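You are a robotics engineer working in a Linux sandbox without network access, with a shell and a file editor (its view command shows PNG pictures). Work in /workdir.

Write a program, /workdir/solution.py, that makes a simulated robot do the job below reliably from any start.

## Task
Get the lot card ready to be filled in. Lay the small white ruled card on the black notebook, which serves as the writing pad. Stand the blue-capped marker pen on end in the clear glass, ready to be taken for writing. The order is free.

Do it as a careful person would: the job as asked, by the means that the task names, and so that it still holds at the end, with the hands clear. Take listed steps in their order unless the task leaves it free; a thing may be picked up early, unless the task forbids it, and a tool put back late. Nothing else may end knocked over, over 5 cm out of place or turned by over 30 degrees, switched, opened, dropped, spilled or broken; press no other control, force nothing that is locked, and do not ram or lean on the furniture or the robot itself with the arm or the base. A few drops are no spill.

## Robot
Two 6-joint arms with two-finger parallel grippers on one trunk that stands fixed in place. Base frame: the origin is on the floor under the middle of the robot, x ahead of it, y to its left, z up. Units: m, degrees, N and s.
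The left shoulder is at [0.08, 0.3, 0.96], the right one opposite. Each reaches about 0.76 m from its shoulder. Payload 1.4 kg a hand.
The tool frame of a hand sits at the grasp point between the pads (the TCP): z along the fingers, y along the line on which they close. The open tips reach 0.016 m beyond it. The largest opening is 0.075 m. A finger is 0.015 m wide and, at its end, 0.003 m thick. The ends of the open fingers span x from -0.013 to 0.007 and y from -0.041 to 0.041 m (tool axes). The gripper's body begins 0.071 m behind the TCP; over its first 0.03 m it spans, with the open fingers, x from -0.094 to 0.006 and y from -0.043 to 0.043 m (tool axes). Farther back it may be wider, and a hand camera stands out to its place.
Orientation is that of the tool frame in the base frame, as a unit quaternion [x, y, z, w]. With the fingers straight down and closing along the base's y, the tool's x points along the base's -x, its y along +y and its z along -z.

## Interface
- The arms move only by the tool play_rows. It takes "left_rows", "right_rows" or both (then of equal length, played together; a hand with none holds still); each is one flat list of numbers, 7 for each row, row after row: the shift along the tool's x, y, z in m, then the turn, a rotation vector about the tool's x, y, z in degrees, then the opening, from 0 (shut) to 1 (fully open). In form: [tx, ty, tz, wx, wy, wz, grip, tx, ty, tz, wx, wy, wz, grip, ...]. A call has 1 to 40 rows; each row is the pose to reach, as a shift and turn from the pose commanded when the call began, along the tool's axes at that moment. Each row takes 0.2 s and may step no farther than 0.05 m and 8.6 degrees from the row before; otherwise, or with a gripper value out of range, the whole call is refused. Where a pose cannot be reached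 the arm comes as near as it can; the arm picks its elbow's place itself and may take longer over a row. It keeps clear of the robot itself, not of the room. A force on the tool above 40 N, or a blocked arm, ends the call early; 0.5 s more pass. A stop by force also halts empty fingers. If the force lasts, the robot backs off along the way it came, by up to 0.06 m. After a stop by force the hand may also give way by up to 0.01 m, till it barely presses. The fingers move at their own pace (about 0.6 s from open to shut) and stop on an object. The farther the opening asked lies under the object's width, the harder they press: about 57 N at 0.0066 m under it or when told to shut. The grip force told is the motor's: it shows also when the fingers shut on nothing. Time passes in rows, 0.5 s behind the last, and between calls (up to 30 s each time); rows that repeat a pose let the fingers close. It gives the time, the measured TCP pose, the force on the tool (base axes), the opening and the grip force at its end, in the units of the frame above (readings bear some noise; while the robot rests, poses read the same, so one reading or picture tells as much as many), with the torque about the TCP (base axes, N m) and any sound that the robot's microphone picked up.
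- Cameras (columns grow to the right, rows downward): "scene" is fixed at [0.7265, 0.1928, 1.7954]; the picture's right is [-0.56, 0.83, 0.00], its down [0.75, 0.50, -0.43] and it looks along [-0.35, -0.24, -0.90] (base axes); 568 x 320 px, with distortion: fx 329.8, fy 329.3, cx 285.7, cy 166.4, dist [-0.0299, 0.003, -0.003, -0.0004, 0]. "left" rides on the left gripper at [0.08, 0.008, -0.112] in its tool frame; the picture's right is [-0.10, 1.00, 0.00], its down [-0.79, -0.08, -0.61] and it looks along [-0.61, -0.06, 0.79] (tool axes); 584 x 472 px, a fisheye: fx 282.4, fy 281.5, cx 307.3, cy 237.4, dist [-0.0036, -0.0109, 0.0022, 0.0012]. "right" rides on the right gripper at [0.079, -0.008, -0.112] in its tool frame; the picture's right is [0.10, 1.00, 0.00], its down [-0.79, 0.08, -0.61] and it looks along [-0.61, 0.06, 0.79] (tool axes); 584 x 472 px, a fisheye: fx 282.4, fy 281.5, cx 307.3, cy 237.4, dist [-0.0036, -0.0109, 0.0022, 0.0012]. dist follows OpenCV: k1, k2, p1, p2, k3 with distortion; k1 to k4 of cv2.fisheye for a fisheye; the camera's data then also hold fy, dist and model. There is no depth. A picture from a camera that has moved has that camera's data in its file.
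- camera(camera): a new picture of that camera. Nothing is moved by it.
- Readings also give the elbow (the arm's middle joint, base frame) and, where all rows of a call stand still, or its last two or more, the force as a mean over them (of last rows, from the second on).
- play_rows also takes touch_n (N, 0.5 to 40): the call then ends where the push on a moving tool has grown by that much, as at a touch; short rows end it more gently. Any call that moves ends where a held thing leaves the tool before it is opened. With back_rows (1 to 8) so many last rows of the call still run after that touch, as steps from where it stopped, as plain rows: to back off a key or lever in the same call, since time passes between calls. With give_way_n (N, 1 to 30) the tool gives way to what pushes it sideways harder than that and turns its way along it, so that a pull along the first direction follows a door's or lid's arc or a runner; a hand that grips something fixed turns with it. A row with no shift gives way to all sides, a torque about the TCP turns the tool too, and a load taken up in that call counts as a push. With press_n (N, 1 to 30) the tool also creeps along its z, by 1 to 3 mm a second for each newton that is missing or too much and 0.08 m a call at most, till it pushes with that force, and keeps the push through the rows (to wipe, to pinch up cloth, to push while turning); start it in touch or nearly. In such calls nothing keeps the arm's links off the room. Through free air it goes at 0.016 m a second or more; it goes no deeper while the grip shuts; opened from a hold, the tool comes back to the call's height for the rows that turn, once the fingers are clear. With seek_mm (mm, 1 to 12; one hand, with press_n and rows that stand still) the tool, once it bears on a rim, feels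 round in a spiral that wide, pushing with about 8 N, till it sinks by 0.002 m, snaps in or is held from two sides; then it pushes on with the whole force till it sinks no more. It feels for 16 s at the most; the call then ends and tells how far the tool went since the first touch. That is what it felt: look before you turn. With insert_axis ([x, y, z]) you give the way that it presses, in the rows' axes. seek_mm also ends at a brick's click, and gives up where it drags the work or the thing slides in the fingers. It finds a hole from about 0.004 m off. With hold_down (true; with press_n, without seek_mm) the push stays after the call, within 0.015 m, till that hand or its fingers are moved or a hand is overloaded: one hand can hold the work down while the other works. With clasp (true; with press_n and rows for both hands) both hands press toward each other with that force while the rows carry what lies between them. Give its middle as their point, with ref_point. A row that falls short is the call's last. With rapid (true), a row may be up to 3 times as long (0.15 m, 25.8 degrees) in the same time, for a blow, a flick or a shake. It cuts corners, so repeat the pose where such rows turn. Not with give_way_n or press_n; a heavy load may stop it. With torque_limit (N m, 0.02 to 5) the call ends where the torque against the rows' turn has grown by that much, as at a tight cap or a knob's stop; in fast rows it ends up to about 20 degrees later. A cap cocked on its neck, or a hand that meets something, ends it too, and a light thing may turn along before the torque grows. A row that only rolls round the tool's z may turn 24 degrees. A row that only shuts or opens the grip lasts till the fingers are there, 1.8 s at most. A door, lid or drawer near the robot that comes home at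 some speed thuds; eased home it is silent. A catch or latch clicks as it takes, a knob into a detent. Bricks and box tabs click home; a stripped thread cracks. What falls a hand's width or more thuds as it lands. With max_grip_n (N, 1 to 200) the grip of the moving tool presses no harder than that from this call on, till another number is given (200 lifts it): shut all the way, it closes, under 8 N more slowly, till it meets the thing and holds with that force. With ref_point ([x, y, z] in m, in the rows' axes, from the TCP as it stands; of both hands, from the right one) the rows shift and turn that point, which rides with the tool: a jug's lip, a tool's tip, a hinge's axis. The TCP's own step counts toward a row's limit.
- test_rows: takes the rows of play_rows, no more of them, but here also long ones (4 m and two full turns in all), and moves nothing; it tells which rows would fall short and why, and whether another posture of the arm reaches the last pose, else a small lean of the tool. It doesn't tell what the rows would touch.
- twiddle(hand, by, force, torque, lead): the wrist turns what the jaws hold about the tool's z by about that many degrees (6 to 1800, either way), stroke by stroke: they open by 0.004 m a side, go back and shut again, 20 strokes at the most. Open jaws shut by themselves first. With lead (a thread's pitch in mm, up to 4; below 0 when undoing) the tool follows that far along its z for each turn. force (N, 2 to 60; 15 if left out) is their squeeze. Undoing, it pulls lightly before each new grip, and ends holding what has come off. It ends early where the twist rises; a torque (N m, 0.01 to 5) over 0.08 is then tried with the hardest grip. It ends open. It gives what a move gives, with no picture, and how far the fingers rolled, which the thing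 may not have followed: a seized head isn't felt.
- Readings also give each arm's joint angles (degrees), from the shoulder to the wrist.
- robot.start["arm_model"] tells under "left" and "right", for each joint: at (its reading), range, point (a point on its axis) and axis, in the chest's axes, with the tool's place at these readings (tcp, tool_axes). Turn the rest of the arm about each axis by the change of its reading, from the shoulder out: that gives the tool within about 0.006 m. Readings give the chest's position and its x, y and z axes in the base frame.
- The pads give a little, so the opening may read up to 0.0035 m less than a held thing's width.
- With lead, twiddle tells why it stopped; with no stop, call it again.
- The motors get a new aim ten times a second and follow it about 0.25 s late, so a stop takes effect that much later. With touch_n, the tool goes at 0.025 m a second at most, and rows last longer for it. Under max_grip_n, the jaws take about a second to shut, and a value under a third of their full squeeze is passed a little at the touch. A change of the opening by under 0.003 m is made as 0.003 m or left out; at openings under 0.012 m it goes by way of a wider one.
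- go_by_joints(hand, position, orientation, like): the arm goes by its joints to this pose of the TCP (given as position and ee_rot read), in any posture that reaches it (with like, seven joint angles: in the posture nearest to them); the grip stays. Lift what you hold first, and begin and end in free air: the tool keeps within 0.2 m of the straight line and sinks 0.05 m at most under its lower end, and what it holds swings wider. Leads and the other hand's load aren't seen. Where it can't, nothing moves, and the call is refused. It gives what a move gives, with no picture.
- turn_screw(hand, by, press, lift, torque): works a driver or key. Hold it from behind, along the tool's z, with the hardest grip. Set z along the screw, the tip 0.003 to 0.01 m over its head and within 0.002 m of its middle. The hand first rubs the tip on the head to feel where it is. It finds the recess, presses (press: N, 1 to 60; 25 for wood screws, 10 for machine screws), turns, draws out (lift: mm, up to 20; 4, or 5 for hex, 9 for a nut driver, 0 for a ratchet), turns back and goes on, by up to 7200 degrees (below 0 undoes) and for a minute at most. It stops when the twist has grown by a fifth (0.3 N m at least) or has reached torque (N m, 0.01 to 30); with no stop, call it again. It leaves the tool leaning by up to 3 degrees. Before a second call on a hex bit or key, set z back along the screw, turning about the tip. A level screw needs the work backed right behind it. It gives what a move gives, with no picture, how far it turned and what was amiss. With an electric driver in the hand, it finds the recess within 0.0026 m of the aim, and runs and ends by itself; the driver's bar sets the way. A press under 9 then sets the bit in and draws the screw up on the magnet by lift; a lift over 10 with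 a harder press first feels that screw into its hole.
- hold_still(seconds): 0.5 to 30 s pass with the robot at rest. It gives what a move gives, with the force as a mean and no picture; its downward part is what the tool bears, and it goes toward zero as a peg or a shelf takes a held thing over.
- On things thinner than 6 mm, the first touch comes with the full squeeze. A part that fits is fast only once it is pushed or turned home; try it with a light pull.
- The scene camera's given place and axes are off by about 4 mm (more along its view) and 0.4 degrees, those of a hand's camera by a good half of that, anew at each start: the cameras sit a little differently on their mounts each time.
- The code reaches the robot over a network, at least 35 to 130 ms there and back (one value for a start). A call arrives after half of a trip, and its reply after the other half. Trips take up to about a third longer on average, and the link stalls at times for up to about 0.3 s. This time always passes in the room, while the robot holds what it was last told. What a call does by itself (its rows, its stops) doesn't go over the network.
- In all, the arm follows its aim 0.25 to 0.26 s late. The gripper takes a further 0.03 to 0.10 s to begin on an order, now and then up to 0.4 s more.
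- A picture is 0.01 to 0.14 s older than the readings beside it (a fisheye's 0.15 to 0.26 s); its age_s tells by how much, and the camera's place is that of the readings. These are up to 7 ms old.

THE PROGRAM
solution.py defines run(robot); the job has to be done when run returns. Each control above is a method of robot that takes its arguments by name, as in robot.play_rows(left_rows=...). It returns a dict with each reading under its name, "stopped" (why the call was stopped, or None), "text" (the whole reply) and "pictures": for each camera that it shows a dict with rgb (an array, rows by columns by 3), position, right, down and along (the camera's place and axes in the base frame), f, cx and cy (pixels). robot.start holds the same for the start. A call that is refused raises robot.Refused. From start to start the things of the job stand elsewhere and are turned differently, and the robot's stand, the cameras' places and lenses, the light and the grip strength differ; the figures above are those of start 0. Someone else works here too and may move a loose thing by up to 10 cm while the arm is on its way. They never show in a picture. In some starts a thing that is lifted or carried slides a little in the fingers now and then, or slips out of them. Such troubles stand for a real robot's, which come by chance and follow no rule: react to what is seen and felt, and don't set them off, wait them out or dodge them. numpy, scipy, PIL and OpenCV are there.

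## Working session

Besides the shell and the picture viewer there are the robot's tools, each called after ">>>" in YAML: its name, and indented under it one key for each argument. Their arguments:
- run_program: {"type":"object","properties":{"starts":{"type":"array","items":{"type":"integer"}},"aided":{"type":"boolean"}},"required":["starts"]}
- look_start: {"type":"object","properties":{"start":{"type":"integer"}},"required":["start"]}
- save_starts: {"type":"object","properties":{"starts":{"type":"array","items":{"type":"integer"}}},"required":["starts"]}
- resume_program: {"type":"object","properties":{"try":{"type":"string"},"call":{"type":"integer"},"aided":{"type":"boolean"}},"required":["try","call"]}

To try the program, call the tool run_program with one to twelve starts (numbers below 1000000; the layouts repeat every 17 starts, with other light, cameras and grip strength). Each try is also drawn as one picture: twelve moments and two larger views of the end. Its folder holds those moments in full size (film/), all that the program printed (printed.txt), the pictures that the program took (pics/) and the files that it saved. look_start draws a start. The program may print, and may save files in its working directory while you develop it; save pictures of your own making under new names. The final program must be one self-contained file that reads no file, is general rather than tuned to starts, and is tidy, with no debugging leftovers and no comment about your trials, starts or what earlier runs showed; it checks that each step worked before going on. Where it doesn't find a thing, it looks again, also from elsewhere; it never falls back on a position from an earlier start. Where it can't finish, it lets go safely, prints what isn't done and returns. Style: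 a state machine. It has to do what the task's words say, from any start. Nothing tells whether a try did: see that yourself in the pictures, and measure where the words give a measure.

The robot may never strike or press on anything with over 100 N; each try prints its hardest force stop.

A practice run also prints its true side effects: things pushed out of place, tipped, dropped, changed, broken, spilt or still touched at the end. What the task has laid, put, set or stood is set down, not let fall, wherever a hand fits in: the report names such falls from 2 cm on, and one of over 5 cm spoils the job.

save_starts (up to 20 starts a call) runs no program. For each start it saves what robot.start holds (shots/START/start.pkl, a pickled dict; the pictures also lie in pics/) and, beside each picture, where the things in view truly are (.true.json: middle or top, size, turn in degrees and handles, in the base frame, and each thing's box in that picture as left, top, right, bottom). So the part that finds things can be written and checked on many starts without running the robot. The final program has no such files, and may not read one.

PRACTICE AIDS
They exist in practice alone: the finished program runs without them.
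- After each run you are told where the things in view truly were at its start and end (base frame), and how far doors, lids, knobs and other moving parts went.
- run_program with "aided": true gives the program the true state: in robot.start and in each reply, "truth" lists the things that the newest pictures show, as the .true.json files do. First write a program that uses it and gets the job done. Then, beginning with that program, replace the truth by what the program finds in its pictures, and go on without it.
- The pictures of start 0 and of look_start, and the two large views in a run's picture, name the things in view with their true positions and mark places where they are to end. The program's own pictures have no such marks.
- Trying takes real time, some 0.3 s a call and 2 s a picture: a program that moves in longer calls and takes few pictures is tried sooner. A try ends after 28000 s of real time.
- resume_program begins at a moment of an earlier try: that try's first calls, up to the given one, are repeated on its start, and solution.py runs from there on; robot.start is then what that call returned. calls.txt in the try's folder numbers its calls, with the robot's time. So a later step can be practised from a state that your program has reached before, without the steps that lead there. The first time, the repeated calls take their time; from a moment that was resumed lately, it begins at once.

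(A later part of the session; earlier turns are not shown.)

```bash
cd /workdir && cat src/30_hand.py src/35_plan.py
```

```text
# ---------------------------------------------------------------- moving a hand

class Hand:
    """One arm. Joint angles and poses are true ones: the readings plus the calibrated offsets."""

    FRICTION = np.radians([0.22, 0.6, 0.45, 0.3, 0.3, 0.25])    # by which each joint trails its aim
    PARKED = np.radians([-55, 12, 98, 52, 90, 0])
    BODY = np.array([[x, y, z, 0.004] for x in (-0.09, -0.044, 0.002) for y in (-0.041, 0, 0.041)
                     for z in (-0.075, -0.097)]
                    + [[-0.044, 0, -0.13, 0.035], [*CAMERA_PLACE, 0.022], [0.03, 0, -0.12, 0.015]])
    FINGER = np.array([[0, 0, 0.009, 0.007], [-0.008, 0, -0.008, 0.011], [-0.008, 0.006, -0.035, 0.012],
                       [-0.026, 0, -0.03, 0.012], [-0.012, 0.011, -0.058, 0.014], [-0.048, 0.004, -0.055, 0.014]])

    def __init__(self, robot, side):
        self.robot, self.side = robot, side
        self.outward = 1 if side == "left" else -1
        self.kin = Kinematics(robot.start, side)
        self.nominal = Kinematics(robot.start, side)
        self.offset, self.mount_error = np.zeros(6), np.zeros(6)
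        self.calibrated = False
        self.load = np.zeros((0, 4))    # spheres that stand for what is held, in the tool frame
        self.take_readings(robot.start)
        self.home, self.command = self.reading.copy(), self.reading.copy()
        self.opening = min(self.width, MAX_OPENING)

    def take_readings(self, reply):
        self.reading = np.radians(reply[f"{self.side}_joint angles"])[Kinematics.JOINTS]
        self.width = reply[f"{self.side}_grip_width"]

    @property
    def q(self):
        return self.reading + self.offset

    @property
    def pose(self):
        return self.kin.pose(self.q)

    def radial(self, p):
        return heading_of(p - self.kin.base)

    def clearance(self, q, bench, opening=None):
        """Least gap between the hand and the bench; with an opening, fingers and load count too."""
        _, knuckle, wrist, p, frame = self.kin.chain(q)
        spheres = self.BODY
        if opening is not None:
            finger = self.FINGER + [0, opening / 2, 0, 0]
            spheres = np.vstack([spheres, finger, finger * [1, -1, 1, 1], self.load])
        points = p[..., None, :] + spheres[:, :3] @ np.swapaxes(frame, -1, -2)
        gap = (bench.distance(points) - spheres[:, 3]).min(-1)
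        return np.nan_to_num(np.minimum(gap, bench.distance(np.stack([knuckle, wrist])).min(0) - 0.045), nan=-1.0)

    def strain(self, q):
        """Cost of postures near a joint limit or with the arm nearly straight."""
        margin = np.minimum(self.kin.margin(q), np.degrees(np.nan_to_num(q[..., 2])) - 22)
        return np.where(margin > 4, (np.maximum(22 - margin, 0) / 12) ** 2, np.inf)

    def play(self, path, opening=None, lead=True, **options):
        """Run through joint postures, one row each, and come to rest. Returns why the call was stopped, or None."""
        path = np.asarray(path) - self.offset
        if lead:
            path = path + self.leads(path)
        openings = np.broadcast_to(self.opening if opening is None else opening, len(path))
        path, openings = (np.concatenate([x, x[-1:], x[-1:]]) for x in self.split_long_steps(path, openings))
        for first in range(0, len(path), 40):
            part, grips = path[first:first + 40], openings[first:first + 40]
            (p0, frame0), (p, frame) = self.kin.pose(self.command), self.kin.pose(part)
            turns = Rotation.from_matrix(frame0.T @ frame).as_rotvec(degrees=True)
            rows = np.c_[(p - p0) @ frame0, turns, np.clip(grips / MAX_OPENING, 0, 1)]
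            reply = self.robot.play_rows(**{f"{self.side}_rows": rows.ravel().tolist()}, **options)
            self.take_readings(reply)
            self.command, self.opening = part[-1], float(grips[-1])
            if reply["stopped"] or "short" in reply["text"]:
                self.command = self.reading.copy()
                return reply["stopped"] or "the arm fell short"
        return None

    def leads(self, path):
        """How far the aim must lie ahead of each posture to make up for the joints' friction."""
        steps = np.diff(np.vstack([self.reading, path]), axis=0)
        lead = np.clip(self.command - self.reading, -self.FRICTION, self.FRICTION)
        leads = []
        for step in steps:
            lead = np.clip(lead + 4 * step, -self.FRICTION, self.FRICTION)
            leads.append(lead)
        return np.array(leads)

    def split_long_steps(self, path, openings):
        starts = np.vstack([self.command, path[:-1]])
        (p0, frame0), (p, frame) = self.kin.pose(starts), self.kin.pose(path)
        turns = Rotation.from_matrix(np.swapaxes(frame0, 1, 2) @ frame).magnitude()
        counts = np.maximum(np.linalg.norm(p - p0, axis=1) / 0.046, turns / np.radians(8)).astype(int) + 1
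        parts = [np.linspace(a, b, n + 1)[1:] for a, b, n in zip(starts, path, counts)]
        return np.vstack(parts), np.repeat(openings, counts)

    def move(self, path, opening=None, **options):
        stopped = self.play(path, opening, **options)
        if stopped:
            raise StepFailed(f"{self.side} hand: {stopped}")

    def paced(self, path, step):
        """Resample a fine path into rows of at most this length that begin and end gently."""
        p, frame = self.kin.pose(path)
        turns = Rotation.from_matrix(np.swapaxes(frame[:-1], 1, 2) @ frame[1:]).magnitude()
        lengths = np.maximum(np.linalg.norm(np.diff(p, axis=0), axis=1) / step, turns / np.radians(7))
        way = np.r_[0, np.cumsum(lengths + 1e-9)]
        count = int(way[-1]) + 2
        pace = np.minimum(np.minimum(np.arange(1, count + 1), np.arange(count, 0, -1)), 2)
        marks = np.cumsum(pace) / pace.sum() * way[-1]
        return np.stack([np.interp(marks, way, joint) for joint in path.T], 1)

    def straight(self, p, frame=None, step=0.02, start=None):
        """Rows that take the TCP on a straight line to a pose."""
        p0, frame0 = self.pose if start is None else start
        t = np.linspace(0, 1, 25)[:, None]
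        swing = Rotation.from_matrix((frame0 if frame is None else frame) @ frame0.T).as_rotvec()
        path = self.kin.joints(p0 + t * (p - p0), Rotation.from_rotvec(t * swing).as_matrix() @ frame0)
        if (self.kin.margin(path - self.offset)[1:] < 1).any():
            raise StepFailed(f"{self.side} hand: a straight move leaves the arm's reach")
        return self.paced(path, step)

    def travel(self, goal, bench, opening=None, step=0.04, gap=0.035):
        """Go to a posture by the joints, arching over whatever is in the way."""
        t = np.linspace(0, 1, 61)[:, None]
        wide = max(self.opening, opening or 0)
        ends = self.clearance(np.array([self.q, goal]), bench, wide)
        needed = np.minimum(gap, np.minimum(ends[0] + 0.1 * t[:, 0], ends[1] + 0.1 * (1 - t[:, 0])) - 0.004)
        for lift in np.radians([0, 4, 8, 12, 17, 23, 30, 40]):
            ramp = min(0.25, lift)
            across = np.clip((t - ramp / 2) / (1 - ramp), 0, 1)
            path = self.q + across * (goal - self.q)
            path[:, 1:2] -= lift * np.sin(np.pi / 2 * np.minimum(np.minimum(t, 1 - t) / 0.25, 1))
            if (self.clearance(path, bench, wide) >= needed).all():
                return self.move(self.paced(path, step), opening)
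        raise StepFailed(f"{self.side} hand: no clear way")

    def settle(self, goal, tolerance=0.002, tries=4):
        """Nudge each joint through its friction until the TCP is where the posture puts it."""
        for _ in range(tries):
            if np.linalg.norm(self.pose[0] - self.kin.pose(goal)[0]) < tolerance:
                return
            error, lag = goal - self.q, self.command - self.reading
            way = np.sign(error)
            lag = np.where(np.abs(error) > np.radians(0.07), way * np.clip(way * lag, 0.7 * self.FRICTION, 2.5 * self.FRICTION), lag)
            self.move([goal + lag], lead=False)

    def go(self, p, frame, step=0.02, opening=None):
        self.move(self.straight(p, frame, step), opening)

    def relax(self, press=0.0):
        """Take the tension out of the soft joints, so that the hand does not spring on when it comes free."""
        p, frame = self.pose
        self.move([self.kin.joints(p - press * UP, frame)], lead=False)

    def grip(self, opening, rows=4):
        """Open or shut the fingers gently, with the arm still."""
        self.move([self.command + self.offset] * rows, np.linspace(self.opening, opening, rows + 1)[1:], lead=False)

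    def park(self, bench):
        goal = self.PARKED + self.offset
        if np.abs(goal - self.q).max() > np.radians(3):
            self.travel(goal, bench)

    def viewpoint(self, target, bench, wish, distance):
        """The posture nearest to a wished swing, tilt and roll from which the camera has a point in clear view."""
        swing, tilt, roll = np.radians(wish) * [self.outward, 1, self.outward]
        d_swing, d_tilt, d_roll, d_far = grid(degrees(-30, 30, 10), degrees(-20, 30, 10), degrees(-30, 30, 15),
                                              [0, 0.03, 0.06, 0.1, 0.15])
        frame = aim(self.radial(target) + swing + d_swing, tilt + d_tilt, roll + d_roll)
        p = target - (frame @ CLEAR_VIEW) * (distance + d_far)[:, None] - frame @ CAMERA_PLACE
        q = self.kin.joints(p, frame)
        cost = self.strain(q) + 6 * (d_swing ** 2 + d_tilt ** 2 + d_roll ** 2) + 15 * d_far
        cost[self.clearance(q, bench, MAX_OPENING) < 0.035] = np.inf
        cost[self.clearance(q, Bench(bench.top, bench.edge), MAX_OPENING) < GLASS_HEIGHT + 0.01] = np.inf
        if not np.isfinite(cost.min()):
            raise StepFailed(f"{self.side} hand: no place to look from")
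        return q[cost.argmin()]


# ---------------------------------------------------------------- planning

# The frame of a card that is held by its faces (ahead, left, face), in the tool frame.
PLATE = np.array([[0.0, 1.0, 0.0], [0.0, 0.0, 1.0], [1.0, 0.0, 0.0]])


@dataclass
class Plan:
    """A pose of the tool, what it costs, and how a thing taken there lies in the hand."""
    cost: float = np.inf
    p: np.ndarray = None
    frame: np.ndarray = None
    hold: object = None

    @property
    def possible(self):
        return np.isfinite(self.cost)


def pinch(heading, dip):
    """Tool frame with one finger over the other, pointing ahead and dipping below the level."""
    return rot(2, heading) @ rot(1, dip) @ PLATE.T


def tip_drop(frame, width):
    """How far the lowest point of the fingertips lies under the TCP, given the width over both tips."""
    slope = frame[..., 2, :]
    return -TIP * slope[..., 2] + 0.004 * np.abs(slope[..., 0]) + width / 2 * np.abs(slope[..., 1])


def pose_cost(hand, bench, p, frame, gap, opening=None):
    """Strain of the arm at these poses; infinite out of reach or too near to something."""
    q = hand.kin.joints(p, frame)
    cost = hand.strain(q)
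    fine = np.isfinite(cost)
    cost[fine] += np.where(hand.clearance(q[fine], bench, opening) > gap, 0, np.inf)
    return cost


def plan_standing(hand, bench, hold):
    """How to stand a held marker on the floor of the glass, as upright as the arm allows."""
    heading, side_lean, fore_lean = grid(degrees(-180, 175, 5), degrees(-6, 6, 6), np.radians([0, -5, 5, -10, 10, -16, 16]))
    frame = rot(2, heading) @ rot(0, side_lean) @ rot(1, fore_lean + np.pi - np.arctan2(hold.way[0], hold.way[2]))
    shaft = -frame @ hold.way
    floor = bench.glass.middle - (GLASS_HEIGHT - GLASS_FLOOR) * (UP + shaft * [0.5, 0.5, 0])
    p = floor - frame @ hold.foot
    q = hand.kin.joints(p, frame)
    cost = hand.strain(q) + 60 * (side_lean ** 2 + fore_lean ** 2)
    fine = np.isfinite(cost)
    p, frame, shaft, cost = p[fine], frame[fine], shaft[fine], cost[fine]
    if not fine.any():
        return Plan()
    fingers = p[:, None] + hand.FINGER[:, :3] @ np.swapaxes(frame, 1, 2) - bench.glass.middle
    from_rim = np.hypot(np.hypot(fingers[..., 0], fingers[..., 1]) - GLASS_RADIUS, np.maximum(fingers[..., 2], 0))
    cost += 400 * np.maximum(0.01 - (from_rim - hand.FINGER[:, 3]).min(1), 0)
    cost += pose_cost(hand, bench, p, frame, 0.012) + pose_cost(hand, bench, p + OVER_GLASS * shaft, frame, 0.03)
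    best = cost.argmin()
    return Plan(cost[best], p[best], frame[best], hold)


def plan_marker_grasp(hand, bench):
    """How to take the lying marker near one end, the cap if it may be, so that it can be stood in the glass."""
    marker, rest = bench.marker, replace(bench, marker=None)
    best = Plan()
    by_cap, bank = grid([True, False], degrees(-25, 25, 5))
    heading = marker.heading + np.pi * by_cap
    spot = marker.middle - along(heading) * (MARKER_LENGTH / 2 - MARKER_HOLD)
    for roll, slope in zip(*grid([0, np.pi], degrees(-20, 55, 5))):
        frame = rot(2, heading) @ rot(0, bank) @ aim(0, slope, roll)
        sink = (tip_drop(frame, 2 * MARKER_RADIUS + 0.006) - MARKER_RADIUS) / -frame[:, 2, 2]
        p = spot - sink[:, None] * frame[..., 2]
        cost = (pose_cost(hand, rest, p, frame, 0.008) + pose_cost(hand, rest, p + 0.025 * UP, frame, 0.008, MARKER_OPENING)
                + pose_cost(hand, rest, p + OVER_MARKER * UP, frame, 0.015, MARKER_OPENING)
                + 30 * bank ** 2 + 2 * (slope - 0.45) ** 2 + 2 * ~by_cap)
        k = cost.argmin()
        if cost[k] < best.cost:
            hold = MarkerHold(sink[k] * UP, along(heading[k]) @ frame[k], MARKER_LENGTH - MARKER_HOLD, by_cap[k])
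            plan = Plan(cost[k] + plan_standing(hand, rest, hold).cost, p[k], frame[k], hold)
            best = min(best, plan, key=lambda plan: plan.cost)
    return best


def plan_slide(hand, bench, point, shift):
    """How to press on a point with the shut fingers and draw it along. Flatter fingers would skid."""
    swing, tilt, roll = grid(degrees(-30, 30, 15), degrees(10, 38, 4), degrees(-20, 20, 20))
    frame = aim(hand.radial(point) + swing, tilt, roll)
    p = point - frame[..., 2] * TIP * [1, 1, 0] + tip_drop(frame, 0.0)[:, None] * UP
    cost = 2 * swing ** 2 + 3 * tilt ** 2 + 8 * roll ** 2
    for part in np.linspace(0, 1, 5):
        cost += pose_cost(hand, bench, p + part * shift, frame, 0.012) / 4
        cost += pose_cost(hand, bench, p + part * shift + OVER_CARD * UP, frame, 0.008, 0.0) / 4
    best = cost.argmin()
    return Plan(cost[best], p[best], frame[best])


def card_reach(card, points, way):
    """How far the card goes on, in a level direction, from points on it."""
    local, heading = ((x @ rot(2, card.heading))[..., :2] for x in (points - card.middle, way))
    return np.min((CARD / 2 - local * np.sign(heading)) / np.maximum(np.abs(heading), 1e-6), -1)


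def overhanging_place(bench, card, y):
    """Where the card's middle must lie to overhang the edge far enough, yet safely."""
    rest = np.clip(card_reach(card, card.middle, along(np.pi)) - 0.034, CARD_REST, 0.03)
    return np.array([bench.edge[0] + bench.edge[1] * y + rest, y, bench.top + CARD_THICKNESS])


def plan_card_grasp(hand, bench, card):
    """How to take the part of the card that overhangs the edge by its faces."""
    heading, dip, aside = grid(degrees(-20, 35, 5), degrees(4, 20, 4), np.arange(-0.02, 0.021, 0.01))
    way, across = along(heading), along(heading + np.pi / 2)
    line = card.middle + aside[:, None] * across
    near = np.min([card_reach(card, line + side * across, -way) for side in (-0.005, 0.005)], 0)
    free = (bench.depth(line) + EDGE_GAP + 0.007 * np.abs(way[:, 1])) / way[:, 0]
    bite = np.minimum(near - free, 0.024)
    back = near - bite + TIP
    p = line - back[:, None] * way + ((back + card_reach(card, line, way)) * np.sin(dip))[:, None] * UP
    frame = pinch(heading, dip)
    cost = (pose_cost(hand, bench, p, frame, 0.01) + pose_cost(hand, bench, p - BEFORE_CARD * way, frame, 0.01)
            + 25 * dip ** 2 + 30 * np.abs(aside) + np.where(bite > 0.012, 150 * (0.024 - bite), np.inf))
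    k = cost.argmin()
    return Plan(cost[k], p[k], frame[k], Thing(np.array([back[k], -aside[k], 0.0]), card.heading - heading[k]))


def plan_route(hand, bench):
    """The next stop of the card on a free way to a place where the hand can take it, and whether it is the last."""
    card = bench.card
    outline = np.vstack([CARD_OUTLINE.points @ rot(2, card.heading).T, card.corners(CARD) - card.middle])
    needed = min(0.015, bench.distance_from_things(card.middle + outline).min() - 0.001)
    best = np.inf, None, False
    for y in np.arange(-0.2, 0.4, 0.02):
        goal = overhanging_place(bench, card, y)
        grasp = plan_card_grasp(hand, bench, Thing(goal, card.heading))
        for via in (goal, np.r_[max(card.middle[0], goal[0] + 0.03), goal[1:]], np.r_[goal[0] + 0.03, card.middle[1:]]):
            way = np.vstack([np.linspace(card.middle, via, 12)[1:], np.linspace(via, goal, 12)])
            squeeze = max(needed - bench.distance_from_things(way[:, None] + outline).min(), 0)
            cost = (grasp.cost + 8 * (level_distance(card.middle, via) + level_distance(via, goal))
                    + 2 * (via is not goal) + 600 * squeeze)
            if cost < best[0] and (via is goal or level_distance(card.middle, via) > 0.015):
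                best = cost, via, via is goal
    if best[1] is None:
        raise StepFailed("there is no place at the edge where the card can be taken")
    return best[1:]


def laying_path(hold, middle, heading):
    """Poses and openings that lay a held card with its middle on a point.

    The far edge touches down first; then the opening jaws lower the near edge on the lower finger."""
    way = along(heading)
    far = hold.corners(CARD)[:, 0].max()
    near = hold.middle[0] - card_reach(hold, hold.middle * [1, 0, 0], along(np.pi))
    heel = middle + rot(2, heading) @ [far - hold.middle[0], -hold.middle[1], 0]
    part = np.linspace(0, 1, 9)
    dip, opening = LAY_DIP + (LEAVE_DIP - LAY_DIP) * part, 0.03 * part
    last_slope = np.arcsin(np.clip(((TIP - near) * np.sin(LEAVE_DIP) + 0.002) / (far - near), 0, np.sin(LAY_DIP)))
    edge = heel - (far - near) * (rot(2, heading) @ rot(1, LAY_DIP + (last_slope - LAY_DIP) * part))[..., 0]
    frame = pinch(heading, dip)
    p = edge - frame[..., 2] * near + frame[..., 1] * opening[:, None] / 2
    out = p[-1] - np.outer(np.linspace(0, 1, 6)[1:], way * (TIP - near + 0.012))
    return np.vstack([p, out]), np.vstack([frame, [frame[-1]] * 5]), np.r_[opening, [opening[-1]] * 5]


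def plan_laying(hand, bench, hold, place):
    """The laying path that suits the arm and squares the card best with the place, or None."""
    best, chosen = np.inf, None
    for heading in degrees(-30, 60, 5):
        p, frame, opening = laying_path(hold, place.middle, heading)
        cost = (pose_cost(hand, bench, p, frame, 0.003).mean() + 0.5 * (heading - 0.2) ** 2
                + np.sin(heading + hold.heading - place.heading) ** 2)
        if cost < best:
            best, chosen = cost, (p, frame, opening)
    return chosen
```

```bash
cd /workdir && cat src/40_job.py dev/hooks.py
```

```text
# ---------------------------------------------------------------- the job

class State(Enum):
    SURVEY = auto()
    SEARCH = auto()
    CALIBRATE = auto()
    INSPECT_GLASS = auto()
    TAKE_MARKER = auto()
    STAND_MARKER = auto()
    SLIDE_CARD = auto()
    TAKE_CARD = auto()
    LAY_CARD = auto()
    CENTRE_CARD = auto()
    RECOVER = auto()
    FINISH = auto()


class Job:
    """Each state is the method of the same name and returns the next state."""

    VISITS = {State.SEARCH: 5, State.CALIBRATE: 6, State.INSPECT_GLASS: 12, State.TAKE_MARKER: 12,
              State.SLIDE_CARD: 16, State.TAKE_CARD: 20, State.CENTRE_CARD: 3, State.RECOVER: 40}
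    CALIBRATION_VIEWS = [(25, 45, -70), (-20, 15, -30), (0, 40, 60), (0, 30, 0)]    # swing, tilt, roll in degrees
    CLOSE_VIEWS = [(0, 20, 0), (25, 30, -40), (-25, 30, 40)]

    def __init__(self, robot):
        self.robot = robot
        self.left, self.right = Hand(robot, "left"), Hand(robot, "right")
        self.hand = self.right          # the one at work; the other is parked
        self.bench = Bench()
        self.visits = Counter()
        self.missing = []               # things that the last look at the bench did not show
        self.grasp = None               # how and where the held thing was taken
        self.way_out = None             # shift that frees the hand from where it works
        self.marker_done = self.marker_just_seen = self.card_done = False

    def run(self):
        state = State.SURVEY
        while state is not State.FINISH:
            if not self.may(state):
                state = State.FINISH if state is State.RECOVER else State.SURVEY
                continue
            self.visits[state] += 1
            try:
                state = getattr(self, state.name.lower())()
            except (StepFailed, self.robot.Refused) as trouble:
                print(f"{state.name}: {trouble}")
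                state = State.RECOVER
        if not self.marker_done:
            print("Not done: the marker does not stand in the glass.")
        if not self.card_done:
            print("Not done: the card does not lie on the notebook.")

    def may(self, *states):
        return all(self.visits[state] < self.VISITS.get(state, np.inf) for state in states)

    # ---- looking

    def use(self, hand):
        """Park the other hand, or with None both."""
        for other in (self.hand, self.left, self.right):
            if other is not hand:
                other.park(self.bench)
        self.hand = hand or self.hand
        return hand

    def picture(self, hand=None):
        camera = hand.side if hand else "scene"
        return View(self.robot.camera(camera=camera)["pictures"][camera], hand)

    def look(self, target, wish, distance=0.24):
        self.hand.travel(self.hand.viewpoint(target, self.bench, wish, distance), self.bench)
        return self.picture(self.hand)

    def find(self, name, view, near, reach):
        """A thing in a view, on the bench or, for the card and the marker, on the notebook; or None."""
        finder = FINDERS[name]
        thing = finder.find(view, np.r_[near[:2], self.bench.top + finder.height], reach)
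        if name in ("card", "marker"):
            spot = thing.middle if thing else near
            if self.bench.on_book(spot):
                return finder.find(view, self.bench.raised(spot, finder.height), 0.03) or thing
        return thing

    def locate(self, name):
        """Look at a thing closely, from elsewhere if need be. Returns the view that shows it."""
        guess = getattr(self.bench, name).middle
        for wish in self.CLOSE_VIEWS:
            view = self.look(guess, wish)
            thing = self.find(name, view, guess, 0.13)
            if thing:
                setattr(self.bench, name, thing)
                return view
        setattr(self.bench, name, None)
        raise StepFailed(f"the {name} is not where it was seen")

    def see_edge(self, view):
        y = self.bench.card.middle[1]
        edge = find_edge(view, self.bench.top, self.bench.edge, 0.015, (y - 0.17, y + 0.17))
        if edge and abs(edge[1] - self.bench.edge[1]) < 0.05:
            self.bench.edge = edge

    def survey(self):
        """Take stock with the scene camera and choose what to do next."""
        bench = self.bench
        self.use(None)
        view = self.picture()
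        bench.edge = find_edge(view, bench.top, (0.45, 0.0), 0.17, (-0.45, 0.45)) or bench.edge
        middle = np.array([(bench.edge[0] or 0.45) + 0.15, 0.0, 0.0])
        for name in FINDERS:
            thing = self.find(name, view, middle, (0.2, 0.6))
            if thing or name in ("card", "marker"):
                setattr(bench, name, thing)
        if self.marker_done:
            bench.marker = None
            self.marker_done = self.marker_just_seen or standing_likeness([view], bench.glass) > 0.5
        self.marker_just_seen = False
        self.missing = [name for name in FINDERS if getattr(bench, name) is None
                        and not (name == "marker" and bench.marker_stands)]
        return State.SEARCH if self.missing and self.may(State.SEARCH) else self.next_task()

    def search(self):
        """Look over the bench with the hand cameras, from high up, for what the scene camera missed."""
        bench = self.bench
        high = Bench(bench.top + 0.06, bench.edge)
        for hand, y in sorted([(self.right, -0.3), (self.right, -0.08), (self.left, 0.15), (self.left, 0.38)],
                              key=lambda stop: (stop[1] > 0) == ("glass" in self.missing or "marker" in self.missing)):
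            target = np.array([(bench.edge[0] or 0.45) + 0.14, y, bench.top])
            self.use(hand).travel(hand.viewpoint(target, high, (0, 20, 0), 0.33), high, gap=0.09)
            view = self.picture(hand)
            for name in list(self.missing):
                thing = self.find(name, view, target, (0.2, 0.22))
                if thing:
                    setattr(bench, name, thing)
                    self.missing.remove(name)
            if not self.missing:
                break
        return self.next_task()

    def next_task(self):
        bench = self.bench
        card_on_book = bool(bench.card) and bench.on_book(bench.card.middle)
        self.card_done = card_on_book and bench.book.outside(bench.card.corners(CARD), BOOK).max() < 0.002
        if bench.card and not (self.left.calibrated and self.right.calibrated) and self.may(State.CALIBRATE):
            return State.CALIBRATE
        if not self.marker_done and bench.glass and self.may(State.INSPECT_GLASS, State.TAKE_MARKER):
            if bench.marker or bench.marker_stands or self.visits[State.INSPECT_GLASS] == 0:
                return State.INSPECT_GLASS
        if card_on_book:
            return State.CENTRE_CARD if not self.card_done and self.may(State.CENTRE_CARD) else self.wind_up()
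        if bench.card and bench.book and self.may(State.SLIDE_CARD, State.TAKE_CARD):
            return State.TAKE_CARD if plan_card_grasp(self.left, bench, bench.card).possible else State.SLIDE_CARD
        return self.wind_up()

    def wind_up(self):
        self.use(None)
        return State.FINISH

    def calibrate(self):
        """Learn one arm's errors from the card, and line the arm up with the scene camera."""
        bench = self.bench
        first = not (self.left.calibrated or self.right.calibrated)
        hand = self.use(self.right if self.left.calibrated else self.left)
        views, sightings = [], []
        for wish in self.CALIBRATION_VIEWS:
            view = self.look(bench.card.middle, wish)
            seen, share = CARD_OUTLINE.fit(view, CARD_OUTLINE.search(view, bench.card.middle, 0.06))
            skew = wrap(seen.heading - bench.card.heading, np.pi)
            if share > 0.25 and abs(skew) < 0.3:
                views.append(view)
                sightings.append(Thing(seen.middle, bench.card.heading + skew))
        self.use(None)
        again = self.find("card", self.picture(), bench.card.middle, 0.13)
        if again and level_distance(again.middle, bench.card.middle) > 0.004:
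            raise StepFailed("the card was moved while the hand looked at it")
        fit = fit_arm(hand, views, sightings, bench.card, 0.01 if first else 0.003) if len(views) >= 3 else None
        if fit is None:
            raise StepFailed("the views of the card do not agree")
        hand.offset, hand.mount_error, card = fit
        if first:
            bench.top += card.middle[2] - bench.card.middle[2]
            bench.card.middle[2] = card.middle[2]
        hand.kin.base = hand.kin.base + bench.card.middle - card.middle
        hand.calibrated = True
        return State.SURVEY

    # ---- the marker

    def inspect_glass(self):
        """Find the glass closely, and see from two sides whether the marker stands in it."""
        bench = self.bench
        self.use(self.right)
        views = [self.locate("glass")]
        if bench.marker_stands or standing_likeness(views, bench.glass) > 0.6:
            bench.marker_stands = True
            views.append(self.look(bench.glass.middle, (30, 45, -30)))
            bench.marker_stands = standing_likeness(views, bench.glass) > 0.6
        self.marker_done = self.marker_just_seen = bench.marker_stands
        return State.TAKE_MARKER if bench.marker and not self.marker_done else State.SURVEY

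    def take_marker(self):
        bench = self.bench
        hand = self.use(min((self.right, self.left), key=lambda hand: plan_marker_grasp(hand, bench).cost - (hand is self.right)))
        self.locate("marker")
        plan = plan_marker_grasp(hand, bench)
        if not plan.possible:
            raise StepFailed("the marker cannot be taken as it lies")
        over = hand.kin.joints(plan.p + OVER_MARKER * UP, plan.frame)
        hand.travel(over, bench, MARKER_OPENING)
        hand.settle(over)
        seen = self.find("marker", self.picture(hand), bench.marker.middle, 0.13)
        if seen is None:
            raise StepFailed("the marker is not under the hand")
        shift, twist = seen.middle - bench.marker.middle, wrap(seen.heading - bench.marker.heading)
        bench.marker = seen
        if np.linalg.norm(shift) > 0.012 or abs(twist) > 0.15:
            return State.TAKE_MARKER
        plan.p = plan.p + shift
        self.way_out = OVER_MARKER * UP
        hand.go(plan.p - 0.002 * UP, plan.frame, 0.015)
        if hand.pose[0][2] > plan.p[2] + 0.011:
            raise StepFailed("a finger came down on something")
        hand.grip(0.0)
        if not self.holds_marker():
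            raise StepFailed("the fingers missed the marker")
        self.grasp, bench.marker = plan, None
        hand.go(plan.p + OVER_MARKER * UP, plan.frame)
        self.way_out = None
        self.see_marker(self.picture(hand))
        return State.STAND_MARKER

    def holds_marker(self):
        return self.hand.opening == 0 and abs(self.hand.width - 2 * MARKER_RADIUS) < 0.006

    def see_marker(self, view):
        """Check the held marker. Returns how far its foot has moved in the hand."""
        if not self.holds_marker():
            raise StepFailed("the marker has slipped out of the fingers")
        before = self.grasp.hold
        self.grasp.hold = see_marker_hold(view.seen_from(*self.hand.pose), before)
        self.hand.load = self.grasp.hold.spheres()
        return np.linalg.norm(self.grasp.hold.foot - before.foot)

    def glass_stays(self, views):
        """True if the views show the glass in its place, False if elsewhere, None if they do not show it."""
        glass = self.bench.glass
        rings = [RIM.search(view, glass.middle, 0.13) for view in views]
        ring, strength = max(rings, key=lambda found: found[1])
        here = max(RIM.search(view, glass.middle, 0.009)[1] for view in views)
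        if strength > max(0.22, 1.3 * here) and level_distance(ring.middle, glass.middle) > 0.012:
            self.bench.glass = ring
            return False
        return True if here > 0.18 else None

    def stand_marker(self):
        bench, hand = self.bench, self.hand
        looked_again = False
        for _ in range(6):
            plan = plan_standing(hand, bench, self.grasp.hold)
            if not plan.possible:
                raise StepFailed("the glass is out of reach with this hold")
            shaft = -plan.frame @ plan.hold.way
            over = hand.kin.joints(plan.p + OVER_GLASS * shaft, plan.frame)
            hand.travel(over, bench, gap=0.02)
            hand.settle(over, 0.003)
            view = self.picture(hand)
            slid = self.see_marker(view)
            stays = self.glass_stays([view, self.picture()])
            if stays is False or (stays is None and not looked_again):
                self.locate("glass")
                looked_again = True
            elif slid < 0.008 and self.lower_marker(plan, shaft):
                break
        else:
            raise StepFailed("the marker could not be brought into the glass")
        hand.relax(0.001)
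        hand.grip(0.04, 6)
        self.grasp, hand.load, bench.marker_stands = None, hand.load[:0], True
        hand.go(hand.pose[0] + 0.07 * shaft, plan.frame)
        self.way_out = None
        return State.INSPECT_GLASS

    def lower_marker(self, plan, shaft):
        """Lower the marker till its foot bears on the floor of the glass; else take it out again."""
        hand = self.hand
        self.way_out = OVER_GLASS * shaft
        for height in (GLASS_HEIGHT - GLASS_FLOOR - 0.015, 0.02, 0.002, -0.004, -0.01, -0.016):
            hand.go(plan.p + height * shaft, plan.frame, 0.015)
            reached = (hand.pose[0] - plan.p) @ shaft
            if reached > height + max(0.004, 0.12 * height):
                break
        view = self.picture(hand)
        self.see_marker(view)
        if reached < 0.028 and self.glass_stays([view, self.picture()]) is not False:
            return True
        hand.go(plan.p + OVER_GLASS * shaft, plan.frame)
        self.way_out = None
        self.locate("glass")
        return False

    # ---- the card

    def slide_card(self):
        """Draw the card towards the edge, till it overhangs."""
        stop, last = plan_route(self.left, self.bench)
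        self.draw(lambda card: overhanging_place(self.bench, card, stop[1]) if last else stop)
        return State.TAKE_CARD if plan_card_grasp(self.left, self.bench, self.bench.card).possible else State.SLIDE_CARD

    def centre_card(self):
        self.draw(lambda card: self.bench.book.middle)
        return State.SURVEY

    def draw(self, goal_of):
        """Press a fingertip on the card and slide it to a goal, or as far as the first press allows."""
        bench, card = self.bench, self.bench.card
        shift = (goal_of(card) - card.middle) * [1, 1, 0]
        options = [(hand, card.middle + 0.006 * along(0.0), shift, hand is self.right) for hand in (self.left, self.right)]
        for hand in (self.left, self.right):
            inward = along(hand.radial(card.middle) + np.pi)
            point = card.middle + inward * (card_reach(card, card.middle, inward) - 0.015)
            if bench.depth(point) > 0.1:
                options.append((hand, point, 0.05 * unit(shift + 0.1 * inward), 4))
        plans = [plan_slide(hand, bench, point, move) for hand, point, move, _ in options]
        k = np.argmin([plan.cost + option[3] for plan, option in zip(plans, options)])
        plan, (hand, point, move, _) = plans[k], options[k]
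        if not plan.possible:
            raise StepFailed("the card is out of reach")
        if move is not shift:
            goal_of = lambda _: card.middle + move
        self.use(hand).travel(hand.kin.joints(plan.p + OVER_CARD * UP, plan.frame), bench, 0.0)
        self.way_out = OVER_CARD * UP
        target = plan.p - CARD_PRESS * UP
        hand.go(target, plan.frame, 0.012)
        for _ in range(8):
            rest = (goal_of(self.see_pressed_card()) - bench.card.middle) * [1, 1, 0]
            length = np.linalg.norm(rest)
            if abs(rest[0]) < 0.003 and length < (0.012 if move is shift else 0.03):
                break
            rest *= 1 - 0.012 / length if length > 0.04 else 1
            hand.move(hand.straight(target + rest, plan.frame, 0.012, (target, plan.frame)))
            target = target + rest
        hand.relax(CARD_PRESS / 2)
        hand.go(hand.pose[0] + OVER_CARD * UP, hand.pose[1], 0.015)
        self.way_out = None

    def see_pressed_card(self):
        """Find the card and the edge from the pressing hand, and check that the fingertip is on the card."""
        bench = self.bench
        p, frame = self.hand.pose
        tip = p + frame[:, 2] * TIP
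        view = self.picture(self.hand)
        card = self.find("card", view, tip, 0.07)
        if card is None or card.outside(tip, CARD) > -0.005:
            raise StepFailed("the fingertip is not on the card")
        bench.card = card
        self.see_edge(view)
        if bench.depth(tip) < 0.0:
            raise StepFailed("the fingertip has reached the edge")
        return card

    def take_card(self):
        bench, hand = self.bench, self.use(self.left)
        self.see_edge(self.locate("card"))
        plan = plan_card_grasp(hand, bench, bench.card)
        if not plan.possible:
            return State.SLIDE_CARD
        way = unit(plan.frame[:, 2] * [1, 1, 0])
        before = hand.kin.joints(plan.p - BEFORE_CARD * way, plan.frame)
        hand.travel(before, bench, CARD_OPENING)
        hand.settle(before)
        self.way_out = -BEFORE_CARD * way
        hand.go(plan.p, plan.frame, 0.012)
        hand.settle(hand.kin.joints(plan.p, plan.frame))
        if np.linalg.norm(hand.pose[0] - plan.p) > 0.007:
            raise StepFailed("the fingers did not get round the card")
        hand.grip(0.0, 8)
        self.grasp, self.way_out = plan, 0.04 * UP
        hand.go(plan.p + 0.05 * (UP + way), pinch(heading_of(way), 0.3), 0.012)
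        self.way_out = None
        self.see_held_card(self.picture())
        return State.LAY_CARD

    def see_held_card(self, view):
        """Check the held card in the scene. Returns how far it has moved in the hand."""
        hand, before = self.hand, self.grasp.hold
        p, frame = hand.pose
        seen = CARD_OUTLINE.find(view.seen_from(p, frame @ PLATE), before.middle, 0.03)
        if seen and seen.outside(TIP * along(0.0), CARD) < 0.004:
            self.grasp.hold = seen
        elif self.find("card", view, p, 0.25):
            self.grasp = None
            raise StepFailed("the card is not in the fingers")
        hand.load = np.c_[self.grasp.hold.corners(CARD) @ PLATE.T, np.full(4, 0.002)]
        return max(level_distance(self.grasp.hold.middle, before.middle),
                   CARD[1] / 2 * abs(wrap(self.grasp.hold.heading - before.heading, np.pi)))

    def book_stays(self, view):
        before = self.bench.book
        self.bench.book = self.find("book", view, before.middle, 0.13) or before
        return level_distance(self.bench.book.middle, before.middle) < 0.008

    def lay_card(self):
        for _ in range(5):
            path = self.bring_card(self.bench.book, 0.02)
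            view = self.picture()
            if self.book_stays(view) & (self.see_held_card(view) < 0.008):
                self.hand.go(path[0][0], path[1][0], 0.008)
                if self.book_stays(self.picture()):
                    self.release_card(path)
                    return State.SURVEY
                self.hand.go(path[0][0] + 0.03 * UP, path[1][0])
        raise StepFailed("the card could not be brought onto the notebook")

    def bring_card(self, place, height):
        """Carry the card to just over the start of its laying path, which is returned."""
        path = plan_laying(self.hand, self.bench, self.grasp.hold, place)
        if path is None:
            raise StepFailed("the place for the card is out of reach")
        over = self.hand.kin.joints(path[0][0] + height * UP, path[1][0])
        self.hand.travel(over, self.bench, gap=0.015)
        self.hand.settle(over)
        return path

    def release_card(self, path):
        hand, (p, frame, opening) = self.hand, path
        self.grasp, hand.load = None, hand.load[:0]
        self.way_out = 0.04 * (UP - unit(frame[-1, :, 2] * [1, 1, 0]))
        hand.move(np.repeat(hand.kin.joints(p, frame), 2, 0), np.repeat(opening, 2))
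        hand.go(p[-1] + self.way_out * [0.3, 0.3, 1], frame[-1])
        self.way_out = None

    # ---- trouble

    def recover(self):
        """Free the hand and put down whatever it still holds."""
        hand, grasp, way_out = self.hand, self.grasp, self.way_out
        self.way_out = None
        if way_out is not None:
            hand.relax()
            if grasp is None and hand.width > 0.004:
                hand.grip(max(hand.opening, 0.04))
            hand.go(hand.pose[0] + way_out, hand.pose[1])
        if grasp and self.visits[State.RECOVER] % 4:
            if isinstance(grasp.hold, MarkerHold) and self.holds_marker():
                self.put_marker_back()
            elif isinstance(grasp.hold, Thing):
                self.put_card_back()
        self.grasp, hand.load = None, hand.load[:0]
        return State.SURVEY

    def put_marker_back(self):
        hand, grasp = self.hand, self.grasp
        hand.travel(hand.kin.joints(grasp.p + OVER_MARKER * UP, grasp.frame), self.bench, gap=0.02)
        hand.go(grasp.p, grasp.frame, 0.012)
        hand.grip(0.035, 6)
        self.grasp = None
        hand.go(grasp.p + OVER_MARKER * UP, grasp.frame)

    def put_card_back(self):
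        self.see_held_card(self.picture())
        place = self.bench.raised(self.bench.card.middle + 0.07 * along(0.0), 0.0)
        path = self.bring_card(Thing(place, self.bench.card.heading), 0.02)
        self.hand.go(path[0][0], path[1][0], 0.008)
        self.release_card(path)


def run(robot):
    Job(robot).run()


# ---- development hooks
import pickle
np.set_printoptions(precision=1,suppress=True,linewidth=220)
class Proxy:
    def __init__(s,robot): s.r=robot; s.start=robot.start; s.Refused=robot.Refused; s.T={}; s.log=[]; s.job=None; s.t=0; s.n=0; s.note(robot.start); s.rel=None
    def note(s,r):
        new={o['name']:o for o in r.get('truth',[])}
        for n in ('lot card','notebook','marker pen','tumbler'):
            if n in new and n in s.T and s.job:
                d=np.array(new[n]['centre'])-s.T[n]['centre']; g=s.job.grasp
                held=g is not None and (n=='marker pen' if isinstance(g.hold,MarkerHold) else n=='lot card')
                p,R=s.job.hand.pose
                if held:
                    rel=(np.array(new[n]['centre'])-p)@R
                    if s.rel is None or np.linalg.norm(rel-s.rel)>.004: print('    [held %s t=%.1f]'%(n,s.t),rel*1000,'tilt',new[n]['tilt']); s.rel=rel
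                elif np.linalg.norm(d)>.0045: print('    [moved %s t=%.1f]'%(n,s.t),d*1000,'to',np.array(new[n]['centre'])*1000,new[n]['yaw'],new[n]['tilt'],'tcp dist %.0f'%(1000*np.linalg.norm(p-s.T[n]['centre'])))
        s.T.update(new)
    def play_rows(s,**k):
        r=s.r.play_rows(**k); s.n+=1; s.t=r['time']
        for h in (s.job.left,s.job.right):
            if h.side+'_rows' in k: h.take_readings(r)
        s.note(r)
        for l in r['text'].split('\n'):
            if not l.startswith(('time:','left_','right_','chest ','left joints allow','right joints allow')): print('   >>',r['time'],l)
        return r
    def camera(s,camera):
        r=s.r.camera(camera=camera); s.n+=1; s.note(r); j=s.job; h=j.hand
        s.log.append(dict(n=s.n,cam=camera,pic={k:v for k,v in r['pictures'][camera].items() if k!='rgb'},T=dict(s.T),side=h.side,reading=h.reading.copy(),width=h.width,offset=h.offset,mount=h.mount_error,base=h.kin.base,bench=pickle.dumps({k:(vars(v) if isinstance(v,Thing) else v) for k,v in vars(j.bench).items()}),state=s.state,hold=None if j.grasp is None else dict(vars(j.grasp.hold))))
        return r
def hook(cls,name,after):
    f=getattr(cls,name)
    def g(self,*a,**k):
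        r=f(self,*a,**k); after(self,r,*a); return r
    setattr(cls,name,g)
NAMES={'card':'lot card','book':'notebook','marker':'marker pen','glass':'tumbler'}
def errs(j):
    T=j.robot.T; return ' '.join('%s%s'%(k[0],((getattr(j.bench,k).middle-T[n]['centre'])[:2]*1000).round().astype(int)) if getattr(j.bench,k) and n in T else (k[0]+('+' if getattr(j.bench,k) else '-')) for k,n in NAMES.items())
def wrapstate(st):
    f=getattr(Job,st.name.lower())
    def g(self):
        self.robot.state=st.name; print('%s t=%.0f call %d'%(st.name,self.robot.t,self.robot.n),errs(self)); return f(self)
    setattr(Job,st.name.lower(),g)
for st in State:
    if st is not State.FINISH: wrapstate(st)
hook(Job,'see_marker',lambda j,r,v: print('    hold mid',(j.grasp.hold.foot-j.grasp.hold.way*MARKER_LENGTH/2)*1000,'ang %.0f'%np.degrees(np.arctan2(j.grasp.hold.way[0],j.grasp.hold.way[2])),'cap' if j.grasp.hold.by_cap else 'butt','moved %.1f'%(r*1000)))
hook(Job,'see_held_card',lambda j,r,v: print('    hold mid',PLATE@j.grasp.hold.middle*1000,'moved %.1f'%(r*1000)))
hook(Job,'glass_stays',lambda j,r,vs: print('    glass stays',r,[('%.2f/%.2f'%(RIM.search(v,j.bench.glass.middle,.009)[1],RIM.search(v,j.bench.glass.middle,.13)[1])) for v in vs]))
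hook(Job,'see_pressed_card',lambda j,r: print('    pressed: depth %.0f'%(1000*j.bench.depth(r.middle)),'inside %.0f'%(-1000*r.outside(j.hand.pose[0]+j.hand.pose[1][:,2]*TIP,CARD)),errs(j)[:12],j.hand.side,'tilt %.0f'%np.degrees(np.arccos(-j.hand.pose[1][2,2]))))
_sl=standing_likeness
def standing_likeness(views,glass):
    r=_sl(views,glass); print('    standing %d %.2f'%(len(views),r)); return r
def run(robot):
    P=Proxy(robot); j=Job(P); P.job=j
    try: j.run()
    finally:
        pickle.dump(({k:v for k,v in robot.start.items() if k!='pictures'},P.log),open('log.pkl','wb'))
    print('END',{n:(P.T[n]['centre'],P.T[n]['yaw'],P.T[n]['tilt']) for n in NAMES.values() if n in P.T})
    import sys; sys.stdout.flush()
```

>>> run_program:
  starts: [0,3]
  aided: true

```text
start 0: the program ran to its end; ended at 191 s after 100 calls; force stops 0; side effects: lot card on the floor; lot card was dropped, not set down; lot card was let fall 76 cm into its place; picture: runs/013_start0/film.png
truly, at the start (base frame, m): lot card middle [0.613, 0.03, 0.783], turned -113.0 degrees; notebook middle [0.554, 0.275, 0.788], turned -164.0 degrees; marker pen middle [0.516, -0.134, 0.791], turned -109.0 degrees; tumbler middle [0.481, -0.27, 0.828], turned 128.0 degrees; paper offcut middle [0.752, 0.273, 0.785], turned -90.0 degrees; paper offcut middle [0.763, 0.218, 0.787], turned -89.0 degrees; paper offcut middle [0.773, 0.28, 0.787], turned -90.0 degrees; paper offcut middle [0.77, 0.316, 0.809], turned -99.0 degrees; paper offcut middle [0.766, 0.329, 0.784], turned -90.0 degrees; long paper trimming middle [0.786, 0.26, 0.792], its own corners [[0.718, 0.316, 0.79], [0.75, 0.27, 0.796], [0.86, 0.21, 0.785], [0.729, 0.325, 0.789]], 100% lying open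; paper offcut middle [0.784, 0.274, 0.789], turned -89.0 degrees; kitchen scale tare button middle [0.494, 0.685, 0.801], slid to -0.0 (shut 0.0, open 0.002); paper offcut middle [0.801, 0.237, 0.787], turned -90.0 degrees
truly, at the end (base frame, m): lot card middle [0.407, -0.054, 0.001], turned -57.0 degrees; notebook middle [0.554, 0.275, 0.788], turned -164.0 degrees; marker pen middle [0.479, -0.266, 0.861], turned -10.0 degrees; tumbler middle [0.481, -0.27, 0.828], turned 128.0 degrees; kitchen scale tare button middle [0.494, 0.685, 0.801], slid to -0.0 (shut 0.0, open 0.002); kitchen scale middle [0.58, 0.74, 0.791], turned -90.0 degrees; large carrier bag middle [0.575, -0.757, 0.782], its own corners [[0.455, -0.6, 0.782], [0.455, -0.92, 0.782], [0.695, -0.92, 0.782], [0.695, -0.6, 0.784]], 100% lying open
truly, parts that move: kitchen scale tare button slides from 0 (shut) to 2 (open) mm: -0 at the start, -0 to -0 on the way, -0 at the end
 0.00
TAKE_MARKER t=60 call 30 c[-5  3] b[-6  4] m[-4  2] g[-12   2]
    [held marker pen t=77.4] [50.2 -1.3 15.2] tilt 21
    hold mid [49.5  0.   9.9] ang 90 butt moved 2.0
STAND_MARKER t=77 call 40 c[-5  3] b[-6  4] m- g[-12   2]
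    [held marker pen t=82.3] [45.4  6.  13.8] tilt 86
    hold mid [49.5  0.   9.9] ang 90 butt moved 0.0
    glass stays True ['0.00/0.10', '0.28/0.28']
    hold mid [83.5  0.   9.9] ang 90 butt moved 34.0
    glass stays True ['-0.05/0.19', '0.26/0.26']
    [held marker pen t=94.9] [48.8  7.  11.6] tilt 90
INSPECT_GLASS t=97 call 53 c[-5  3] b[-6  4] m- g[-12   2]
    standing 2 1.00
SURVEY t=106 call 57 c[-5  3] b[-6  4] m- g[-13   0]
SLIDE_CARD t=109 call 59 c[-5  3] b[-6  4] m- g[-13   0]
    pressed: depth 170 inside 32 c[-5  5] b[- left tilt 35
    [moved lot card t=121.0] [-46. -15.   0.] to [570.  14. 783.] -112.0 0 tcp dist 153
SLIDE_CARD: the fingertip is not on the card
RECOVER t=121 call 64 c[41 20] b[-6  4] m- g[-13   0]
SURVEY t=124 call 66 c[41 20] b[-6  4] m- g[-13   0]
    standing 1 1.00
SLIDE_CARD t=129 call 68 c[-5  4] b[-6  4] m- g[-13   0]
    pressed: depth 127 inside 33 c[-5  3] b[- left tilt 27
    [moved lot card t=140.0] [-52. -16.   8.] to [521.  -3. 791.] -112.0 14 tcp dist 109
SLIDE_CARD: the fingertip is not on the card
RECOVER t=140 call 73 c[47 19] b[-6  4] m- g[-13   0]
    [moved lot card t=143.0] [ 1.  0. -7.] to [522.  -3. 783.] -112.0 0 tcp dist 66
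SURVEY t=143 call 75 c[46 19] b[-6  4] m- g[-13   0]
    standing 1 1.00
SLIDE_CARD t=148 call 77 c[-5  3] b[-6  4] m- g[-13   0]
    pressed: depth 78 inside 31 c[-5  4] b[- left tilt 23
    [moved lot card t=158.0] [-26. -11.   0.] to [496. -14. 783.] -113.0 0 tcp dist 56
    pressed: depth 54 inside 31 c[-8  1] b[- left tilt 24
    [moved lot card t=160.0] [-20.  -4.   0.] to [476. -18. 783.] -113.0 0 tcp dist 59
    pressed: depth 35 inside 22 c[-8  1] b[- left tilt 25
    [moved lot card t=162.0] [ -69.  -36. -782.] to [407. -54.   1.] -57.0 180 tcp dist 71
   >> 162.0 heard: thud
SLIDE_CARD: the fingertip is not on the card
RECOVER t=162 call 86 c[61 37] b[-6  4] m- g[-13   0]
SURVEY t=165 call 88 c[61 37] b[-6  4] m- g[-13   0]
    standing 1 1.00
SEARCH t=170 call 90 c- b[-6  4] m- g[-13   0]
Not done: the card does not lie on the notebook.
END {'lot card': ([0.407, -0.054, 0.001], -57.0, 180), 'notebook': ([0.554, 0.275, 0.788], -164.0, 0), 'marker pen': ([0.479, -0.266, 0.861], -10.0, 90), 'tumbler': ([0.481, -0.27, 0.828], 128.0, 0)}

start 3: the program ran to its end; ended at 295 s after 130 calls; force stops 0; side effects: none; picture: runs/013_start3/film.png
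truly, at the start (base frame, m): lot card middle [0.588, 0.018, 0.783], turned 21.0 degrees; notebook middle [0.57, 0.29, 0.788], turned 174.0 degrees; marker pen middle [0.635, -0.192, 0.791], turned -78.0 degrees; tumbler middle [0.559, -0.382, 0.828], turned -100.0 degrees; paper offcut middle [0.763, 0.318, 0.787], turned -89.0 degrees; paper offcut middle [0.752, 0.373, 0.785], turned -90.0 degrees; paper offcut middle [0.773, 0.38, 0.787], turned -90.0 degrees; long paper trimming middle [0.786, 0.36, 0.792], its own corners [[0.718, 0.416, 0.79], [0.75, 0.37, 0.796], [0.86, 0.31, 0.785], [0.729, 0.425, 0.789]], 100% lying open; paper offcut middle [0.77, 0.416, 0.809], turned -99.0 degrees; paper offcut middle [0.796, 0.295, 0.785], turned -86.0 degrees; large carrier bag middle [0.575, -0.657, 0.782], its own corners [[0.455, -0.5, 0.782], [0.455, -0.82, 0.782], [0.695, -0.82, 0.782], [0.695, -0.5, 0.784]], 100% lying open; paper offcut middle [0.801, 0.337, 0.787], turned -90.0 degrees; paper offcut middle [0.784, 0.374, 0.789], turned -89.0 degrees; paper offcut middle [0.766, 0.429, 0.784], turned -90.0 degrees
truly, at the end (base frame, m): lot card middle [0.566, 0.294, 0.796], turned 59.0 degrees; notebook middle [0.569, 0.289, 0.788], turned 174.0 degrees; marker pen middle [0.492, -0.31, 0.861], turned 51.0 degrees; tumbler middle [0.493, -0.306, 0.828], turned -98.0 degrees; large carrier bag middle [0.575, -0.657, 0.782], its own corners [[0.455, -0.5, 0.782], [0.455, -0.82, 0.782], [0.695, -0.82, 0.782], [0.695, -0.5, 0.784]], 100% lying open; kitchen scale middle [0.58, 0.84, 0.791], turned -90.0 degrees
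truly, parts that move: kitchen scale tare button slides from 0 (shut) to 2 (open) mm: -0 at the start, -0 to -0 on the way, -0 at the end
and 2.0 degrees)
   >> 201.0 the left forearm leant on something, up to 5 N
TAKE_CARD: left hand: the arm fell short
RECOVER t=201 call 95 c[-9 -6] b[ -7 -12] m- g[-3 -9]
SURVEY t=201 call 95 c[-9 -6] b[ -7 -12] m- g[-3 -9]
   >> 207.4 the left forearm leant on something, up to 5 N
    standing 1 0.80
TAKE_CARD t=207 call 97 c[-6 -9] b[ -7 -13] m- g[-3 -9]
   >> 217.1 left hand out of reach, approached as far as the arm can: row 19 (row 19: the arm would meet the robot's body; short by 0.008 m and 1.0 degrees)
   >> 217.1 the left forearm leant on something, up to 8 N
TAKE_CARD: left hand: the arm fell short
RECOVER t=217 call 100 c[-9 -6] b[ -7 -13] m- g[-3 -9]
SURVEY t=217 call 100 c[-9 -6] b[ -7 -13] m- g[-3 -9]
    standing 1 0.80
TAKE_CARD t=224 call 102 c[-6 -9] b[ -7 -13] m- g[-3 -9]
   >> 233.4 left hand out of reach, approached as far as the arm can: row 19 (row 19: the arm would meet the robot's body; short by 0.009 m and 1.0 degrees)
   >> 233.4 the left forearm leant on something, up to 8 N
TAKE_CARD: left hand: the arm fell short
RECOVER t=233 call 105 c[-9 -6] b[ -7 -13] m- g[-3 -9]
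SURVEY t=233 call 105 c[-9 -6] b[ -7 -13] m- g[-3 -9]
    standing 1 0.80
TAKE_CARD t=240 call 107 c[-6 -9] b[ -7 -13] m- g[-4 -9]
   >> 249.4 left hand out of reach, approached as far as the arm can: row 19 (row 19: the arm would meet the robot's body; short by 0.021 m and 3.0 degrees)
   >> 249.4 the left forearm leant on something, up to 9 N
TAKE_CARD: left hand: the arm fell short
RECOVER t=249 call 110 c[-9 -6] b[ -7 -13] m- g[-4 -9]
SURVEY t=249 call 110 c[-9 -6] b[ -7 -13] m- g[-4 -9]
    standing 1 0.80
TAKE_CARD t=256 call 112 c[-6 -9] b[ -7 -13] m- g[-3 -9]
   >> 266.0 the left forearm leant on something, up to 5 N
   >> 267.2 the left forearm leant on something, up to 5 N
    [moved lot card t=274.5] [ 4.  0. 10.] to [482.  47. 793.] 22.0 10 tcp dist 73
    [held lot card t=276.9] [-7.9 -1.  74.3] tilt 16
    hold mid [-15.6   0.   67.6] moved 10.8
LAY_CARD t=277 call 122 c[-59 -14] b[ -7 -13] m- g[-3 -9]
    [held lot card t=279.8] [-12.1  -0.7  76.9] tilt 24
    hold mid [-15.    0.   63.5] moved 4.1
    [moved lot card t=288.6] [ -1.   0. -27.] to [566. 294. 796.] 59.0 0 tcp dist 99
SURVEY t=290 call 128 c[ -97 -253] b[ -6 -12] m- g[-3 -9]
    standing 1 0.80
END {'lot card': ([0.566, 0.294, 0.796], 59.0, 0), 'notebook': ([0.569, 0.289, 0.788], 174.0, 0), 'marker pen': ([0.492, -0.31, 0.861], 51.0, 90), 'tumbler': ([0.493, -0.306, 0.828], -98.0, 0)}
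```

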